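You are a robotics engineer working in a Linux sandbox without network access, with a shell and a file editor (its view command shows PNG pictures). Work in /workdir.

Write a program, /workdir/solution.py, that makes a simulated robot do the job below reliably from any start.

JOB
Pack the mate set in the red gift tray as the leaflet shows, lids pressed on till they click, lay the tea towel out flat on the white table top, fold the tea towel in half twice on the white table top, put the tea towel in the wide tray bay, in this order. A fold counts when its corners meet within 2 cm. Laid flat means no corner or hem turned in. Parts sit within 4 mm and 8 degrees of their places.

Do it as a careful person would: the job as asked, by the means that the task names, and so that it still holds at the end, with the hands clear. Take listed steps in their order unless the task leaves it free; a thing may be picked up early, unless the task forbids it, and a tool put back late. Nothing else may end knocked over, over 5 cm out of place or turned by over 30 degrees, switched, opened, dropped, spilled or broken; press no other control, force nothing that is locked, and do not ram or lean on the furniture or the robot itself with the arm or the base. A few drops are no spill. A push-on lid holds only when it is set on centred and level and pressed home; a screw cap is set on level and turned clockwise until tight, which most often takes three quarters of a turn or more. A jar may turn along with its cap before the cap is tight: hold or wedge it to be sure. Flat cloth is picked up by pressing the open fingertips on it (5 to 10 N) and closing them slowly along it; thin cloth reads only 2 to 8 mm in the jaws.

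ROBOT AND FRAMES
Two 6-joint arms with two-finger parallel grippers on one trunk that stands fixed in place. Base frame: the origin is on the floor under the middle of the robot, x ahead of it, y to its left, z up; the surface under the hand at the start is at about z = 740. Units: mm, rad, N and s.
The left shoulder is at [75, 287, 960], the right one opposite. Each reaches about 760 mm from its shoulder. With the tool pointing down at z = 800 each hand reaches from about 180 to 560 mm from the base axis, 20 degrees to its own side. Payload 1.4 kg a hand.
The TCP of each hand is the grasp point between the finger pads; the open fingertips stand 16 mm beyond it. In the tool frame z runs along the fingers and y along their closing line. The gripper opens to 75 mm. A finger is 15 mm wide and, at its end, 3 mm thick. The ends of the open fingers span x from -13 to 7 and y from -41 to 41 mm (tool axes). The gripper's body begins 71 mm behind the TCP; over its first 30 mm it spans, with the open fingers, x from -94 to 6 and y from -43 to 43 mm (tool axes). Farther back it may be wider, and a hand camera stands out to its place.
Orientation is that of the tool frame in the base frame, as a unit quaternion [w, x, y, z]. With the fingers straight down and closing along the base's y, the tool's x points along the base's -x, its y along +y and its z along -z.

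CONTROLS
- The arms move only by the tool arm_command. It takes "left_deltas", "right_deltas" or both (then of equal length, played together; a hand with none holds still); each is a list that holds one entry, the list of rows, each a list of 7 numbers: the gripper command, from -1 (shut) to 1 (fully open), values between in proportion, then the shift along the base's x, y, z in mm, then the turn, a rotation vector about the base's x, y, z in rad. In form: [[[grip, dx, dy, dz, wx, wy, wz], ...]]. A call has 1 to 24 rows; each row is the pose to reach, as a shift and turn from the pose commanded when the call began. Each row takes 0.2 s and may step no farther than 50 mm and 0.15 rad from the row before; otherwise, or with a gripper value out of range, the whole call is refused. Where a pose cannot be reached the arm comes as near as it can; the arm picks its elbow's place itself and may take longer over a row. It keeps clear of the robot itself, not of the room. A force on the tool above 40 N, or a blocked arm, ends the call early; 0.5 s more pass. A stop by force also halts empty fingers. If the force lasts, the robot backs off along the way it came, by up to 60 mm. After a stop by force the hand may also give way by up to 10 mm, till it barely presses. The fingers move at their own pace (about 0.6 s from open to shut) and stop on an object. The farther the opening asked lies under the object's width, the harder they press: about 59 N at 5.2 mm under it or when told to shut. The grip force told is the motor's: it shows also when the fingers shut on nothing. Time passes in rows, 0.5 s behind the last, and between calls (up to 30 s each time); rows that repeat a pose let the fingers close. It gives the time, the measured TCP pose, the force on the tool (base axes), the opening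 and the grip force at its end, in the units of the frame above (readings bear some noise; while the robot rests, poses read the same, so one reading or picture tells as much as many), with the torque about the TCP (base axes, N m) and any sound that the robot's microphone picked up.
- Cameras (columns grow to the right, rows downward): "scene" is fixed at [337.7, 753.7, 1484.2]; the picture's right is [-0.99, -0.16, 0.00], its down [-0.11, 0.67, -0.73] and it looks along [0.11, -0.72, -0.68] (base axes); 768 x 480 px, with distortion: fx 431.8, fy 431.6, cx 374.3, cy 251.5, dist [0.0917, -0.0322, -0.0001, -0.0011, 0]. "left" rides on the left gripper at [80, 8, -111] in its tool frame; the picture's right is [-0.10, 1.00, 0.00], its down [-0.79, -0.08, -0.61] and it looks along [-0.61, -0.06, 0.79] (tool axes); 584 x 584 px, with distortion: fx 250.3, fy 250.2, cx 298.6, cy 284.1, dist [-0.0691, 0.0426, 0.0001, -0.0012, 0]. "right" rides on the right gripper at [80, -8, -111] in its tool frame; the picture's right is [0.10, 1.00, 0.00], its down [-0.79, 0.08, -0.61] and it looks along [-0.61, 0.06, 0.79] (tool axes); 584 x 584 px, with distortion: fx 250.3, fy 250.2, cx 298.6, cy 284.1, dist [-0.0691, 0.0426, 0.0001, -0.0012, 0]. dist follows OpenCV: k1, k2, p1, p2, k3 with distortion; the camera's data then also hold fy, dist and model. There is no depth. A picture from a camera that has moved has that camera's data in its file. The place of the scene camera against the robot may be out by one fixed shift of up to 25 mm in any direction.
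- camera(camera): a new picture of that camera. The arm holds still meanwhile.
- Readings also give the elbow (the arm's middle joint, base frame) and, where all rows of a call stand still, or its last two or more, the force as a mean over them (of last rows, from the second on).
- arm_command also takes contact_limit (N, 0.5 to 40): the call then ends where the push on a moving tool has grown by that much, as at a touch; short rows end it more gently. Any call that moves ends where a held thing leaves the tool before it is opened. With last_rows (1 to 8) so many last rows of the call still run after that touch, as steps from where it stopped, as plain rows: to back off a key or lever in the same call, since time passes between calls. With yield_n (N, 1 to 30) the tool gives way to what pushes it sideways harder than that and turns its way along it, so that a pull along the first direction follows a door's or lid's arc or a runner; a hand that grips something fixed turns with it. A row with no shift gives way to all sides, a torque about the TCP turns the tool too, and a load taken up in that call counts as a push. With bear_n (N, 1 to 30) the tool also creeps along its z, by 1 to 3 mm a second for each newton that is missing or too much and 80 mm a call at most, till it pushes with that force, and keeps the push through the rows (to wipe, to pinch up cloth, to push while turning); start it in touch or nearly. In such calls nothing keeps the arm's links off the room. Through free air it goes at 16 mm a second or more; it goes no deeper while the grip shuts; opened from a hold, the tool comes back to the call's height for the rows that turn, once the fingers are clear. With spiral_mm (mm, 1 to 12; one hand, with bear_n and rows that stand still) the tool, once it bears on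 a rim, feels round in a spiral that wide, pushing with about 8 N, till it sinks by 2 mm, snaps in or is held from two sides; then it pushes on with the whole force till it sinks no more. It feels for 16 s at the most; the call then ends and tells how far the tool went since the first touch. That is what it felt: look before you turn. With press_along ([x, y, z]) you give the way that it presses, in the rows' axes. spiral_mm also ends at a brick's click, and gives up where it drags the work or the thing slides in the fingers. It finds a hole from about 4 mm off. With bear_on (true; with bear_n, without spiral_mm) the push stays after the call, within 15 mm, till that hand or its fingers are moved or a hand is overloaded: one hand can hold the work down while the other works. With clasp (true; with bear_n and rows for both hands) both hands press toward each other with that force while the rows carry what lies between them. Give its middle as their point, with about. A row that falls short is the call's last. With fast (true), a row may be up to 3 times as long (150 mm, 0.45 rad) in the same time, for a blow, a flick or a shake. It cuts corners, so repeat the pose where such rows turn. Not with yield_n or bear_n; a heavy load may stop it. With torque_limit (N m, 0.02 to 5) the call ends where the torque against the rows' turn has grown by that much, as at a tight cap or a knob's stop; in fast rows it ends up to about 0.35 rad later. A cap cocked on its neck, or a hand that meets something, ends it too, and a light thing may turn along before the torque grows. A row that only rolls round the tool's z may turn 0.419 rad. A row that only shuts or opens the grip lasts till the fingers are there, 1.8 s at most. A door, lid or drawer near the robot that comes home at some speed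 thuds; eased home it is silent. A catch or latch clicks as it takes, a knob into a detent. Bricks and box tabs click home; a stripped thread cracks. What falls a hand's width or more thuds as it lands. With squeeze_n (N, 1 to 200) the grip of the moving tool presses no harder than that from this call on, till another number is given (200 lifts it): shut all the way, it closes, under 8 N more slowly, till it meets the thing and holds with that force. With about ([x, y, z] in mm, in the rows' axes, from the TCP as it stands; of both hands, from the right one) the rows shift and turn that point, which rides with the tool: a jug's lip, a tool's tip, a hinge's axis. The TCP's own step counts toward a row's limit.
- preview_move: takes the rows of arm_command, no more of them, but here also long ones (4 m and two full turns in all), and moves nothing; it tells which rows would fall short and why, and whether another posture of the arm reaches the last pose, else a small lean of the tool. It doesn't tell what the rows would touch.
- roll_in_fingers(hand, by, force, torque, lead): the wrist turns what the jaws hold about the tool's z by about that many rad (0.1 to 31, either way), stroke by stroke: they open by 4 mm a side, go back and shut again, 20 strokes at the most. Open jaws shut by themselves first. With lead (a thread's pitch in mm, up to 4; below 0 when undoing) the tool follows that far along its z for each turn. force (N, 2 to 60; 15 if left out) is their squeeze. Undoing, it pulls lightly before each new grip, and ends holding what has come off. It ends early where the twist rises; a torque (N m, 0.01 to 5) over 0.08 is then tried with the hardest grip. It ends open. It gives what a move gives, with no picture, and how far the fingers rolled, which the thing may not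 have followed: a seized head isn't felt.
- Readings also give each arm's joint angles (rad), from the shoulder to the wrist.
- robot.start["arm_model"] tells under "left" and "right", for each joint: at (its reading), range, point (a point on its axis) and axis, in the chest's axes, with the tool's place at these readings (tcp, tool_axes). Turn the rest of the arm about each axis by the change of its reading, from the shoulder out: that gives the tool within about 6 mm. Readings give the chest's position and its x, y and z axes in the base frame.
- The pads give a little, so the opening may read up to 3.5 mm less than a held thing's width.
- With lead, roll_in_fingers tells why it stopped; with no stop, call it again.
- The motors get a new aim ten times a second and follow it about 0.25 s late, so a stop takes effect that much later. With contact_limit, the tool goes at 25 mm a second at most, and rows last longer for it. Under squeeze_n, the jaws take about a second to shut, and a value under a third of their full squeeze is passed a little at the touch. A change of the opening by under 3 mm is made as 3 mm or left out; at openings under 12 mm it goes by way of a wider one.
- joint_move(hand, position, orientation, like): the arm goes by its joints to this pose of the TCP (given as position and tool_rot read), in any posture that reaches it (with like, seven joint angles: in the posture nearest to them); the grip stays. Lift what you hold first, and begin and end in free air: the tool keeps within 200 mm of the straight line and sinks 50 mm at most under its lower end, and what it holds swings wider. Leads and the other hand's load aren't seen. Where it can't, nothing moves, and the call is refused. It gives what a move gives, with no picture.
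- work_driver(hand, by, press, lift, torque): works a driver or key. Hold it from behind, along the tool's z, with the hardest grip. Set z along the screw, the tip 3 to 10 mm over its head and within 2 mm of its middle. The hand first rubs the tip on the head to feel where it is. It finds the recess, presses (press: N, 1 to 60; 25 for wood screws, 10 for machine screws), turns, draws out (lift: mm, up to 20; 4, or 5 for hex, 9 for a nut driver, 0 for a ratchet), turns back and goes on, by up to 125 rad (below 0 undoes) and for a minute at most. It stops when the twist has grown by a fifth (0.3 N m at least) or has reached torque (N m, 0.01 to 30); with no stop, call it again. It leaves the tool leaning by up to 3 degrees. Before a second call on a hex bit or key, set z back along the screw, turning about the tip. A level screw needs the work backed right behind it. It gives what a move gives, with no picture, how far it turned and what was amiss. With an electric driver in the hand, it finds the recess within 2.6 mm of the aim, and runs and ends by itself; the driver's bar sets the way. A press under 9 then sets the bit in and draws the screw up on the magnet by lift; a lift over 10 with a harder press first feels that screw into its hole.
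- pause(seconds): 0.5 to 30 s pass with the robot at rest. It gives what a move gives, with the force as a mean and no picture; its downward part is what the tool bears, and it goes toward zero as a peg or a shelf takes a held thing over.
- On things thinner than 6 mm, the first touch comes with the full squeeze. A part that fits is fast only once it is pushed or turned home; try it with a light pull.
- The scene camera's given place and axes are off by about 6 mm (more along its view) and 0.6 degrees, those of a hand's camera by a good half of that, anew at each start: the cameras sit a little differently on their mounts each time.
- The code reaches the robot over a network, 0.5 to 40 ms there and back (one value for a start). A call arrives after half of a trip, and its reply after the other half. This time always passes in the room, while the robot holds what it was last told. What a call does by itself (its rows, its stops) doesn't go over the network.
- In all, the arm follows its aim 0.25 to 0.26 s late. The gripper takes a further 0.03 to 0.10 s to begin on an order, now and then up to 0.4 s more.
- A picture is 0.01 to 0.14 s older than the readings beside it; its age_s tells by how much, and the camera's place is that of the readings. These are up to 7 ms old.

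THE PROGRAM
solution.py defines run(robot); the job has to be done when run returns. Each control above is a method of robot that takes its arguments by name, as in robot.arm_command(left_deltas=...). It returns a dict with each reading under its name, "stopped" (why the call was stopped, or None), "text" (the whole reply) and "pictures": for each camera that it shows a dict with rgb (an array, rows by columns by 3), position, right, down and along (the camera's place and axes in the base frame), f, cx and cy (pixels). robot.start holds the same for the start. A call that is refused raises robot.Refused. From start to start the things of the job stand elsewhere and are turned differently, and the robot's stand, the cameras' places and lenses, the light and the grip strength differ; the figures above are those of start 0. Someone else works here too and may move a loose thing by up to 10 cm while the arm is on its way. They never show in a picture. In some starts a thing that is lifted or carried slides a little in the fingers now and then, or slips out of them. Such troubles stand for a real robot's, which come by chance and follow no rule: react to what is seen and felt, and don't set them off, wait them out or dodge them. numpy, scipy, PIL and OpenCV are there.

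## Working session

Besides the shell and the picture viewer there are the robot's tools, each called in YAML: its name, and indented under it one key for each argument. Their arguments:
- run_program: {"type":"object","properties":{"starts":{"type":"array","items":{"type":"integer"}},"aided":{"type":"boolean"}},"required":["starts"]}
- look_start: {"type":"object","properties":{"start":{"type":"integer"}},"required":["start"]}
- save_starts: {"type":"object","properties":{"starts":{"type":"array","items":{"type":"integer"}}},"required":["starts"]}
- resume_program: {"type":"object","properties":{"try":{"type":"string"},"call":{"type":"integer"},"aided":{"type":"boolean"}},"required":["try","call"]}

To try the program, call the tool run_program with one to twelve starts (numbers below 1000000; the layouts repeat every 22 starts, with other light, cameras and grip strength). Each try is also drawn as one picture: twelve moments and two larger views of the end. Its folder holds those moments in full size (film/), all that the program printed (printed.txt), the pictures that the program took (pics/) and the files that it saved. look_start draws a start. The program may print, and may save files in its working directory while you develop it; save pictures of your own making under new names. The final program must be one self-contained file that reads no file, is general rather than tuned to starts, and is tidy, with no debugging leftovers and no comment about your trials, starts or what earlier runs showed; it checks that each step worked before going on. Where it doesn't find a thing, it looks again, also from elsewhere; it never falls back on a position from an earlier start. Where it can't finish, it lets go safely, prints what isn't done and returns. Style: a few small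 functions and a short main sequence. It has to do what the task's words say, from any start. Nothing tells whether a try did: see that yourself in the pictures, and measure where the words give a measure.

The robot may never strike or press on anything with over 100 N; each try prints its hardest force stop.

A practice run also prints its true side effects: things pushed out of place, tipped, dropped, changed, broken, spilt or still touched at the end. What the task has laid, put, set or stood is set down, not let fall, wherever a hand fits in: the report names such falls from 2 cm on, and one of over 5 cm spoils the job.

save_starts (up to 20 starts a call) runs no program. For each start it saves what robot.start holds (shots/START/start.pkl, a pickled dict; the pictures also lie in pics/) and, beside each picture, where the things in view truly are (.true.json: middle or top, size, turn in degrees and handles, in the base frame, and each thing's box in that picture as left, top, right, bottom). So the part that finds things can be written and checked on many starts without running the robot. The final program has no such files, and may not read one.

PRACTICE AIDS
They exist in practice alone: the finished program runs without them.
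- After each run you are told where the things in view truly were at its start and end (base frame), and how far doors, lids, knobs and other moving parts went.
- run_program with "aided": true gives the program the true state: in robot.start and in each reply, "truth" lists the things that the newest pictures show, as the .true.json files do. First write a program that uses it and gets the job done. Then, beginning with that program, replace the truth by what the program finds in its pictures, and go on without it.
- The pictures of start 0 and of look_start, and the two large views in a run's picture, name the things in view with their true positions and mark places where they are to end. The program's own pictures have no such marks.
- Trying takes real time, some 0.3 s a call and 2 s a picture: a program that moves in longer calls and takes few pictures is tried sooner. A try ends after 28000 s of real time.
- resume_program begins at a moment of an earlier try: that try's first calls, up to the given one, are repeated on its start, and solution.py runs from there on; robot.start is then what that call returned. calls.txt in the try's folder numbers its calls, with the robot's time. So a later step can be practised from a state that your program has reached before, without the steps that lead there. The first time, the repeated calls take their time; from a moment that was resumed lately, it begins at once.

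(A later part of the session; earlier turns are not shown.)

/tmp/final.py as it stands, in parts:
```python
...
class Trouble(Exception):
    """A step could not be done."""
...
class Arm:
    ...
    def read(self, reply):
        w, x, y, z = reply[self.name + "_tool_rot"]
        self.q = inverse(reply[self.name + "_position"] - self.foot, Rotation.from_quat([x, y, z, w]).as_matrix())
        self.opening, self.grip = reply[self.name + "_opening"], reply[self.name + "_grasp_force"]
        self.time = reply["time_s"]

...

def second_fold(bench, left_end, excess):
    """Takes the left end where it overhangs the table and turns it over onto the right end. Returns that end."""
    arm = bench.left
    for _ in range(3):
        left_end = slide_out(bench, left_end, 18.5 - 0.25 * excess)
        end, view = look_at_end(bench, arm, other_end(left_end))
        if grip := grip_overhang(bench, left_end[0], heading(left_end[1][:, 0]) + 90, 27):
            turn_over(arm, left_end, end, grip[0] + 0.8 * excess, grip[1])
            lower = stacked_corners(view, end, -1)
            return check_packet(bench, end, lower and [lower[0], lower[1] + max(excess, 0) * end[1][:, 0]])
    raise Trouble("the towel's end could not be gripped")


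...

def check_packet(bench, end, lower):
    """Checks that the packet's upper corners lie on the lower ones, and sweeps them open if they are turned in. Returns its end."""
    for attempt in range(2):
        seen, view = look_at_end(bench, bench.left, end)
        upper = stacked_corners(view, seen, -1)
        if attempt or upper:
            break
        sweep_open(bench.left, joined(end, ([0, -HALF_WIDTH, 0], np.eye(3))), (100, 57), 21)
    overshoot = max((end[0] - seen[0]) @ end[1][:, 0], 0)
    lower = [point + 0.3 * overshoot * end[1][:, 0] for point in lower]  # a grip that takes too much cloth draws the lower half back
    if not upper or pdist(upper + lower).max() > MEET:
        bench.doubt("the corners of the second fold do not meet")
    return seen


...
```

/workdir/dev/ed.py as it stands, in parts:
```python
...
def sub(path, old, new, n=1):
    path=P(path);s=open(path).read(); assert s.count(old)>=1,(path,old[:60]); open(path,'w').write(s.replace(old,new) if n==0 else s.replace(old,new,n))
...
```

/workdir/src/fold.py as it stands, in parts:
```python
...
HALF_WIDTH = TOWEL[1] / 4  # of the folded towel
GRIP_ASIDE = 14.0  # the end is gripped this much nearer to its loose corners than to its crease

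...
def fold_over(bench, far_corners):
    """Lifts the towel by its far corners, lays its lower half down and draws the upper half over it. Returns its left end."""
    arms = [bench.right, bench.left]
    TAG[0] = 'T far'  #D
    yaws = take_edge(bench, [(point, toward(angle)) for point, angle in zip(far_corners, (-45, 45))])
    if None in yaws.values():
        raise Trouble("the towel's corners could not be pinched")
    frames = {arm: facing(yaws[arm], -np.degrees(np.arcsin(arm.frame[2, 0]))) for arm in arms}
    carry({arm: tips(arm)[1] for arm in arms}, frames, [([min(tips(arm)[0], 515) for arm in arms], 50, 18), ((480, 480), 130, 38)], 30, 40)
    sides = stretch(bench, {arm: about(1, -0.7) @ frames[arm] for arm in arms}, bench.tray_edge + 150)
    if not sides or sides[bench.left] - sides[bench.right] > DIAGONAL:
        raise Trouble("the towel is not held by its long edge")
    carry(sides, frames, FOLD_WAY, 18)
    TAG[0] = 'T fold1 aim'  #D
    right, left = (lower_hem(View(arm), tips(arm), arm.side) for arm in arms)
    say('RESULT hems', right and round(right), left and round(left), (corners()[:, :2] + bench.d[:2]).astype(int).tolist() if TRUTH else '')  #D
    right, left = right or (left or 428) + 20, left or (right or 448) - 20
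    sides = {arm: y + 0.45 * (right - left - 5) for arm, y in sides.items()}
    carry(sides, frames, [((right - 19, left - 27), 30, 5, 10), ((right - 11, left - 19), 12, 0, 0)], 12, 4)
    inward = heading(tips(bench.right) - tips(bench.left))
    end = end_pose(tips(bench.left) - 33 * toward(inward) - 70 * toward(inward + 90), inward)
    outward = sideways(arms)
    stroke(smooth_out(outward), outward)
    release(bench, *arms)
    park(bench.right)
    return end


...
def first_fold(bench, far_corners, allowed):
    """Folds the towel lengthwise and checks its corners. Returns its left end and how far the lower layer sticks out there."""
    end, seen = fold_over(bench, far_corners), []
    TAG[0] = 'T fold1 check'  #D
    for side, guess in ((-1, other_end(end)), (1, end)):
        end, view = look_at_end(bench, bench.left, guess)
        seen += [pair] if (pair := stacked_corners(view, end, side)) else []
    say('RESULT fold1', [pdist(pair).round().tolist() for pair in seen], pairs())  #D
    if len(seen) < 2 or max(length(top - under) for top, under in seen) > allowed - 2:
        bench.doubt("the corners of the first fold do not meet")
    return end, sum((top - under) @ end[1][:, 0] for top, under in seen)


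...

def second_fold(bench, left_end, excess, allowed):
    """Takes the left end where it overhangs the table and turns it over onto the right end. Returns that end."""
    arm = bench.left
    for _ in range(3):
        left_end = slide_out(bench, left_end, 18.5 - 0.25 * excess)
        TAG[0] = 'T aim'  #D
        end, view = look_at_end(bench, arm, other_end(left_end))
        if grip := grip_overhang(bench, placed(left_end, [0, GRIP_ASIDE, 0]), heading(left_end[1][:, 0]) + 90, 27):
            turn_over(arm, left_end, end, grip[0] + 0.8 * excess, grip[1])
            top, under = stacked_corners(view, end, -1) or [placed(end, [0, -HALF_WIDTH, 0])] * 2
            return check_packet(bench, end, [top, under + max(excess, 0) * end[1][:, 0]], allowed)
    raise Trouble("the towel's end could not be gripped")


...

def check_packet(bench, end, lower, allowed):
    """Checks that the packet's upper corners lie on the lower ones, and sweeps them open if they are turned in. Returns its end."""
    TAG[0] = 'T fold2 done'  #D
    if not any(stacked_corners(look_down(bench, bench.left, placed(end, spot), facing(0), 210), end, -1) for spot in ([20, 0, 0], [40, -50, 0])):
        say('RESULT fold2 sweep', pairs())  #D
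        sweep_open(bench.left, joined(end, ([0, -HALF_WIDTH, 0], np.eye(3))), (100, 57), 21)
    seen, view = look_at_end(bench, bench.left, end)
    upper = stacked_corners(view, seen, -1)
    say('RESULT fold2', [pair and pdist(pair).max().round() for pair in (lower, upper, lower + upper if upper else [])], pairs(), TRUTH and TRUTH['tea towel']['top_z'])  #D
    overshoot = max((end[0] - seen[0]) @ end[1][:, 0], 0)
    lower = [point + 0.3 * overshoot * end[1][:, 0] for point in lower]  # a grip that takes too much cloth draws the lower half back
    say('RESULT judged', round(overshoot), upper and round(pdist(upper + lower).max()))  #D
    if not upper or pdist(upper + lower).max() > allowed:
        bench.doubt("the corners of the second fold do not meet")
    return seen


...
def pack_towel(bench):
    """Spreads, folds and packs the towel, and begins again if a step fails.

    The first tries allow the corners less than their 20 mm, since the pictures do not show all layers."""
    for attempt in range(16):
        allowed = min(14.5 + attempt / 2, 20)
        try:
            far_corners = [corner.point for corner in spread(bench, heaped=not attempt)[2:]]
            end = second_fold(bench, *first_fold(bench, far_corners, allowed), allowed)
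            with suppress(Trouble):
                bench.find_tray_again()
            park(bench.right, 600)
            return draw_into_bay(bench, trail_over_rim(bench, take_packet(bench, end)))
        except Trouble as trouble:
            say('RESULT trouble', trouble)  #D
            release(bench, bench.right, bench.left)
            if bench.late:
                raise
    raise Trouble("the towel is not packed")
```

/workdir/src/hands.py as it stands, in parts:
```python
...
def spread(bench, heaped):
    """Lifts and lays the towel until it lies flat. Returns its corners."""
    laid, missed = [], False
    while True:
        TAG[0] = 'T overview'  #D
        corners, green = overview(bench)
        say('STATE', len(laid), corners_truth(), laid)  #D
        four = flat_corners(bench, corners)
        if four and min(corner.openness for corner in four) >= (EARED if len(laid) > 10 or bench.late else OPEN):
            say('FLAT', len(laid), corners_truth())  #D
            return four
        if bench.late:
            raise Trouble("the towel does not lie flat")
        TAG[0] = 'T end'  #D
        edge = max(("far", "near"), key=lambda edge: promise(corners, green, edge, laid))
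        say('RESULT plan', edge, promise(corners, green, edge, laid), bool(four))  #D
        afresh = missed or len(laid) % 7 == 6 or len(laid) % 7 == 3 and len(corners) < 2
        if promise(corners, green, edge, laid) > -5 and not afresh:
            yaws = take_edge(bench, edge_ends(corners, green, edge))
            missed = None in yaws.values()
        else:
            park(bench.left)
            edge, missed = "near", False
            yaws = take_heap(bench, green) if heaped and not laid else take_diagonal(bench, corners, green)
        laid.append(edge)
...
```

View /workdir/v/a.png

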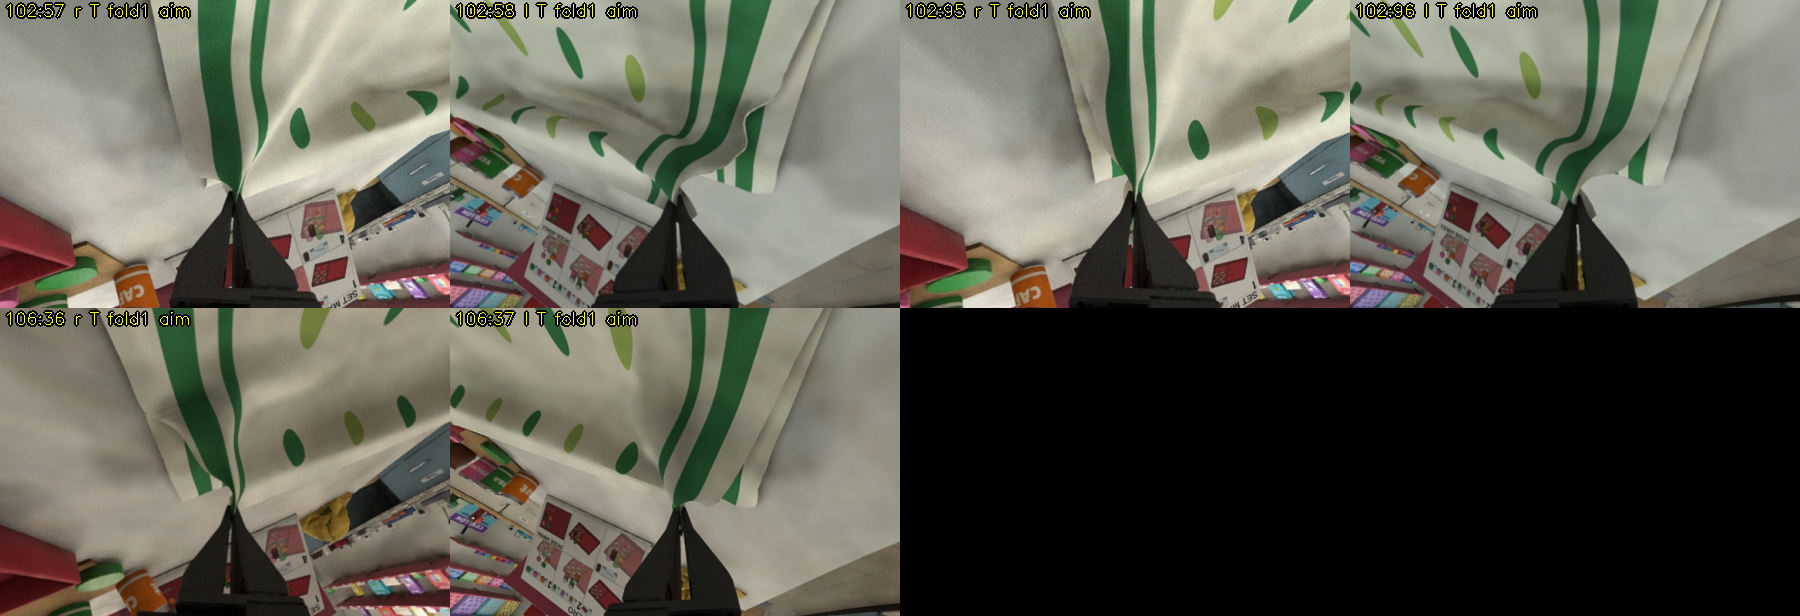

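```bash
cd /workdir; for r in 054 055 056 057 058; do for f in runs/${r}_start*/log.txt; do grep -E "RESULT (hems|fold1)" $f | paste - - | sed -E "s/RESULT //g; s/32:.*//" | awk -v f=$(basename $(dirname $f)) '{print f, $0}' | cut -c1-170; done; done 2>/dev/null | tr -s ' ' | grep -E "hems" | awk '{print}' | tail -60
```

```text
054_start1 hems 440 398 [[414, 427], [407, 21], [450, -2], [407, 466]]	fold1 [[0.0], [100.0]] 03:[4,-17,4] 12:[-2,-13,1] 
054_start37 hems 444 403 [[405, 356], [406, -28], [453, -61], [411, 407]]	fold1 [[0.0], [100.0]] 03:[6,-14,8] 12:[-3,-6,7] 
054_start39 hems 439 437 [[406, 371], [399, -19], [437, -78], [462, 372]]	fold1 [[5.0], [0.0]] 03:[-9,-6,-21] 12:[-8,46,1] 
054_start50 hems 444 396 [[415, 421], [408, 26], [444, -2], [413, 457]]	fold1 [[4.0], [100.0]] 03:[8,-33,-11] 12:[12,-5,4] 
054_start66 hems 437 411 [[420, 381], [408, -23], [440, -63], [419, 402]]	fold1 [[0.0], [100.0]] 03:[3,-5,-2] 12:[7,2,2] 
054_start76 hems 449 412 [[412, 384], [406, -27], [452, -59], [422, 410]]	fold1 [[0.0], [2.0]] 03:[3,-9,3] 12:[1,-2,4] 
054_start78 hems 449 424 [[406, 389], [406, -17], [450, -58], [435, 408]]	fold1 [[0.0], [11.0]] 03:[1,-7,4] 12:[0,-1,3] 
054_start8 hems 447 443 [[406, 370], [406, -21], [449, -78], [461, 385]]	fold1 [[14.0], [8.0]] 03:[-14,7,1] 12:[6,12,2] 
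055_start1 hems 453 401 [[389, 422], [405, 25], [455, -7], [414, 460]]	fold1 [[6.0], [5.0]] 03:[2,2,1] 12:[12,6,2] 
055_start11 hems 434 431 [[385, 470], [410, 76], [434, 27], [439, 496]]	fold1 [[8.0], [7.0]] 03:[-8,8,1] 12:[14,9,2] 
055_start16 hems 449 419 [[379, 374], [397, -18], [459, -53], [431, 414]]	fold1 [[6.0], [10.0]] 03:[-6,-5,1] 12:[-10,-4,1] 
055_start31 hems 461 423 [[381, 395], [399, -3], [465, -27], [433, 441]]	fold1 [[5.0], [5.0]] 03:[-4,0,0] 12:[-2,2,2] 
055_start37 hems 440 400 [[389, 369], [406, -40], [444, -64], [401, 394]]	fold1 [[4.0]] 03:[11,-7,-5] 12:[-8,27,2] 
055_start39 hems 456 422 [[388, 371], [403, -24], [460, -63], [441, 402]]	fold1 [[7.0], [1.0]] 03:[-9,3,3] 12:[5,6,2] 
055_start50 hems 442 407 [[403, 421], [402, 28], [441, -14], [428, 459]]	fold1 [[4.0], [1.0]] 03:[13,-11,0] 12:[3,-7,3] 
055_start73 hems 455 415 [[401, 450], [404, 78], [457, 45], [437, 515]]	fold1 [[5.0], [0.0]] 03:[-1,0,4] 12:[8,3,3] 
055_start76 hems 452 406 [[394, 361], [403, -26], [454, -59], [412, 405]]	fold1 [[5.0]] 03:[-4,1,3] 12:[5,4,6] 
055_start78 hems 437 392 [[393, 368], [403, -25], [443, -51], [401, 418]]	fold1 [[0.0]] 03:[-3,-4,2] 12:[6,1,4] 
055_start8 hems 453 423 [[397, 344], [405, -34], [453, -69], [432, 397]]	fold1 [[0.0], [11.0]] 03:[0,-7,-5] 12:[2,-9,5] 
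057_start88 hems 448 415 [[388, 345], [405, -24], [453, -74], [431, 396]]	fold1 [[15.0], [9.0]] 03:[-10,9,7] 12:[-6,30,1] 
057_start89 hems 453 412 [[389, 407], [391, 27], [452, -17], [421, 455]]	fold1 [[6.0], [0.0]] 03:[1,0,1] 12:[-8,21,2] 
057_start90 hems 467 410 [[381, 407], [392, 7], [471, -16], [406, 448]]	fold1 [[12.0], [6.0]] 03:[0,5,0] 12:[-8,8,7] 
057_start91 hems 466 422 [[389, 345], [402, -39], [473, -59], [414, 399]]	fold1 [[8.0], [5.0]] 03:[-3,5,2] 12:[4,7,3] 
057_start92 hems 450 449 [[382, 446], [401, 72], [450, 26], [454, 492]]	fold1 [[0.0], [4.0]] 03:[-1,-6,2] 12:[-1,-6,4] 
057_start93 hems 451 430 [[386, 412], [406, 15], [454, -18], [441, 448]]	fold1 [[1.0], [4.0]] 03:[2,-3,1] 12:[4,0,3] 
057_start94 hems 455 397 [[395, 420], [405, 19], [451, -16], [417, 451]]	fold1 [[13.0], [0.0]] 03:[0,3,0] 12:[12,12,3] 
057_start95 hems 453 411 [[401, 444], [398, 69], [458, 48], [431, 508]]	fold1 [[0.0], [4.0]] 03:[-1,-4,3] 12:[-2,-4,4] 
057_start98 hems 444 421 [[391, 367], [408, -28], [449, -63], [432, 393]]	fold1 [[0.0], [0.0]] 03:[-6,-4,2] 12:[1,-3,4] 
057_start98 hems 445 403 [[395, 359], [401, -35], [449, -57], [404, 407]]	fold1 [[1.0], [0.0]] 03:[13,-3,0] 12:[3,-2,4] 
057_start99 hems 447 417 [[373, 452], [408, 74], [451, 28], [432, 498]]	fold1 [[14.0]] 03:[-16,12,4] 12:[12,12,3] 
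058_start100 hems 442 430 [[393, 386], [402, -20], [445, -69], [448, 398]]	fold1 [[2.0], [0.0]] 03:[-1,-1,3] 12:[4,1,3] 
058_start101 hems 447 439 [[393, 351], [404, -22], [452, -74], [457, 389]]	fold1 [[0.0], [6.0]] 03:[-9,-1,3] 12:[-1,0,3] 
058_start102 hems None 388 [[403, -31], [382, 389], [397, 435], [453, -32]]	fold1 [[27.0], [35.0]] 03:[-47,-36,-2] 12:[5,-43,2] 
058_start102 hems None 386 [[421, -25], [384, 389], [395, 427], [439, -39]]	fold1 [[28.0]] 03:[-13,-24,0] 12:[-2,-23,9] 
058_start103 hems 428 419 [[376, 365], [410, -29], [439, -55], [422, 406]]	fold1 [[4.0], [14.0]] 03:[4,-16,2] 12:[0,-13,3] 
058_start103 hems 440 415 [[377, 362], [410, -26], [451, -55], [414, 411]]	fold1 [[13.0]] 03:[2,-12,4] 12:[-6,-7,4] 
058_start103 hems 443 413 [[376, 362], [408, -31], [448, -58], [416, 412]]	fold1 [[4.0], [12.0]] 03:[17,-22,0] 12:[2,-6,2] 
058_start105 hems 445 435 [[390, 361], [392, -26], [452, -69], [454, 401]]	fold1 [[4.0], [11.0]] 03:[-9,1,2] 12:[-4,4,4] 
058_start106 hems 432 401 [[389, 364], [401, -19], [436, -56], [407, 410]]	fold1 [[7.0], [7.0]] 03:[2,0,7] 12:[6,3,4] 
058_start107 hems 435 435 [[393, 358], [407, -25], [436, -71], [451, 396]]	fold1 [[0.0], [4.0]] 03:[-4,-3,3] 12:[3,0,4] 
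058_start108 hems 463 442 [[397, 392], [412, -26], [476, -59], [459, 411]]	fold1 [[4.0], [4.0]] 03:[5,-7,6] 12:[-5,-6,4] 
058_start109 hems 435 423 [[400, 374], [402, -25], [440, -73], [447, 394]]	fold1 [[13.0], [0.0]] 03:[1,4,1] 12:[8,13,2] 
058_start109 hems 425 395 [[395, 372], [406, -26], [430, -67], [413, 407]]	fold1 [[8.0]] 03:[-4,2,0] 12:[9,12,4] 
058_start109 hems 418 408 [[397, 374], [407, -26], [421, -72], [421, 399]]	fold1 [[6.0], [0.0]] 03:[1,2,1] 12:[14,5,4] 
058_start110 hems 447 423 [[392, 346], [401, -30], [449, -69], [444, 402]]	fold1 [[6.0], [8.0]] 03:[-10,6,2] 12:[4,7,3] 
058_start111 hems 456 417 [[391, 423], [402, 19], [460, -11], [432, 460]]	fold1 [[0.0], [0.0]] 03:[1,-3,2] 12:[-4,-1,7] 
```

```bash
cd /workdir; for f in fold hands; do cp src/$f.py src/${f}_v13.py; done; cd dev; python3 - <<'E'
from ed import *
sub('fold.py','    right, left = right or (left or 428) + 20, left or (right or 448) - 20\n','    if not (right or left):\n        right, left = 448, 428\n    right, left = right or left + 62, left or right + 10  # a stripe is hidden where the lower layer has swung away from that side\n') if False else None
E
cat ed.py | head -20
```

```text
import re,os
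os.chdir('/workdir/src')
def P(p): return p if p.endswith('.py') else p+'.py'
def sub(path, old, new, n=1):
    path=P(path);s=open(path).read(); assert s.count(old)>=1,(path,old[:60]); open(path,'w').write(s.replace(old,new) if n==0 else s.replace(old,new,n))
def fn(path, name, new):
    path=P(path);s=open(path).read(); m=re.search(rf'^def {name}\(.*?\n(?=\n\n\S|\Z)', s, re.S|re.M); assert m,name
    open(path,'w').write(s[:m.start()]+new.lstrip('\n')+s[m.end()+(0 if new else 2):])
```

```bash
cd /workdir/dev; python3 - <<'E'
from ed import *
sub('fold','    right, left = right or (left or 428) + 20, left or (right or 448) - 20\n',
'''    if not (right or left):
        raise Trouble("the towel's lower half is not seen")
    right, left = right or left + 62, left or right + 10  # a stripe is hidden where the lower half has swung away from that side
''')
sub('fold','GRIP_ASIDE = 14.0','CORNERS_MEET = 20.0\nGRIP_ASIDE = 14.0')
sub('fold','> allowed - 2:','> allowed:')
sub('fold','def second_fold(bench, left_end, excess, allowed):','def second_fold(bench, left_end, excess):')
sub('fold','under + max(excess, 0) * end[1][:, 0]], allowed)','under + max(excess, 0) * end[1][:, 0]])')
sub('fold','def check_packet(bench, end, lower, allowed):','def check_packet(bench, end, lower):')
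sub('fold','pdist(upper + lower).max() > allowed:','pdist(upper + lower).max() > CORNERS_MEET:')
sub('fold','The first tries allow the corners less than their 20 mm, since the pictures do not show all layers.','The first fold is held to less than the 20 mm, since the second one adds to its error.')
sub('fold','        allowed = min(14.5 + attempt / 2, 20)\n','')
sub('fold','*first_fold(bench, far_corners, allowed), allowed)','*first_fold(bench, far_corners, min(14 + attempt, CORNERS_MEET - 2)))')
sub('hands','len(laid) > 10 or','len(laid) > 7 or')
sub('hands','len(laid) % 7 == 6 or len(laid) % 7 == 3 and','len(laid) % 9 == 8 or len(laid) % 3 == 2 and')
E
cd /workdir; grep -n "allowed\|% 9" src/fold.py src/hands.py; sed -i 's/G\[.second_fold.\](b,t,ex,99)/G["second_fold"](b,t,ex)/' dev/dry12.py; python3 build.py core vision tray parts pack towel hands fold main debug x37; (cd dev; timeout 100 python3 dry12.py 2>&1 | grep -E "^(spread|fold|rim|Trace|\w*Error|Trouble)"); python3 final.py 1200; python3 -c "import ast;ast.parse(open('solution.py').read())"; grep -n "say(\|TAG\|TRUTH\|scene(\|open(\|#D" solution.py | head; tail -32 solution.py
```

```text
src/fold.py:82:def first_fold(bench, far_corners, allowed):
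src/fold.py:90:    if len(seen) < 2 or max(length(top - under) for top, under in seen) > allowed:
src/hands.py:399:        afresh = missed or len(laid) % 9 == 8 or len(laid) % 3 == 2 and len(corners) < 2
spread [array([208. , -59.5, 744. ]), array([207.8, 399.4, 744. ]), array([551.2, -59.6, 744. ]), array([552.5, 399.5, 744. ])] 7.8999999999999995
fold1 [342.7 403.4 742. ] -90.00616663172065 0.0 93.6
fold2 [346.6  76.8 742. ] 94.20150800148855 179.5
rim [ 330. -153.  742.] -90.0 bay [ 360.  -301.5  745. ] 228.30000000000004
spread [array([208. , -59.5, 744. ]), array([207.5, 399.3, 744. ]), array([552. , -59.2, 744. ]), array([552.6, 399.5, 744. ])] 260.8000000000001
fold1 [342.7 403.4 742. ] -90.00616662783938 0.0 346.49999999999983
fold2 [346.6  76.8 742. ] 94.20087913228633 434.20000000000005
rim [ 315. -153.  742.] -90.0 bay [ 310.  -301.5  745. ] 486.8000000000001
spread [array([207.9, -17.6, 744. ]), array([207.8, 441.6, 744. ]), array([551.8, -17.4, 744. ]), array([551.5, 441.5, 744. ])] 519.5000000000002
fold1 [342.7 503.3 742. ] -90.01343102201892 0.0 605.1999999999996
fold2 [345.2 178.7 742. ] 94.18085214945373 688.7999999999995
Traceback (most recent call last):
Trouble: the folded towel's crease could not be gripped
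undefined set()
unused {'_', 'run', '__init__'}
unused attrs set()
1902 lines; longest [144, 145, 145, 147, 149, 152, 154, 159]
1335:def sweep_open(arm, corner, insets, height=9):
1782:        sweep_open(bench.left, joined(end, ([0, -HALF_WIDTH, 0], np.eye(3))), (100, 57), 21)
    for _ in range(3):
        tray = calibrate(right)
        park(right, 600)
        calibrate(left, tray)
        park(left)
        seen = find_tray(look_from(right, tray[0] + [-70, 0, 250], 0, 0), tray[0])
        if seen and length((seen[0] - tray[0])[:2]) < 15:
            return Bench(left, right, tray)
    raise Trouble("the tray is not found")


def do(step, bench, *arguments):
    """Runs one step of the job, and tells if it cannot be finished."""
    try:
        step(bench, *arguments)
    except (Trouble, bench.right.robot.Refused) as trouble:
        print(f"Not done: {trouble}.")


def run(robot):
    try:
        bench = set_up(robot)
    except Trouble as trouble:
        print(f"Nothing is done: {trouble}.")
        return
    do(Bench.survey, bench, PARTS)
    for key in PARTS:
        do(pack_part, bench, key)
    do(pack_straw, bench)
    do(pack_towel, bench)
    park(bench.left)
    park(bench.right)
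```

```bash
cd /workdir; grep -n "self.robot" solution.py | head -3; python3 final.py 1250 >/dev/null; grep -n "^PATIENCE" solution.py; cp solution.py final_1250.py; python3 - <<'E'
import runpy
g=runpy.run_path('/workdir/solution.py'); print('ok', callable(g['run']))
E
```

```text
145:        self.robot, self.name = robot, name
698:PATIENCE = 1250.0  # seconds; after that a doubtful step is reported instead of being done again
ok True
```

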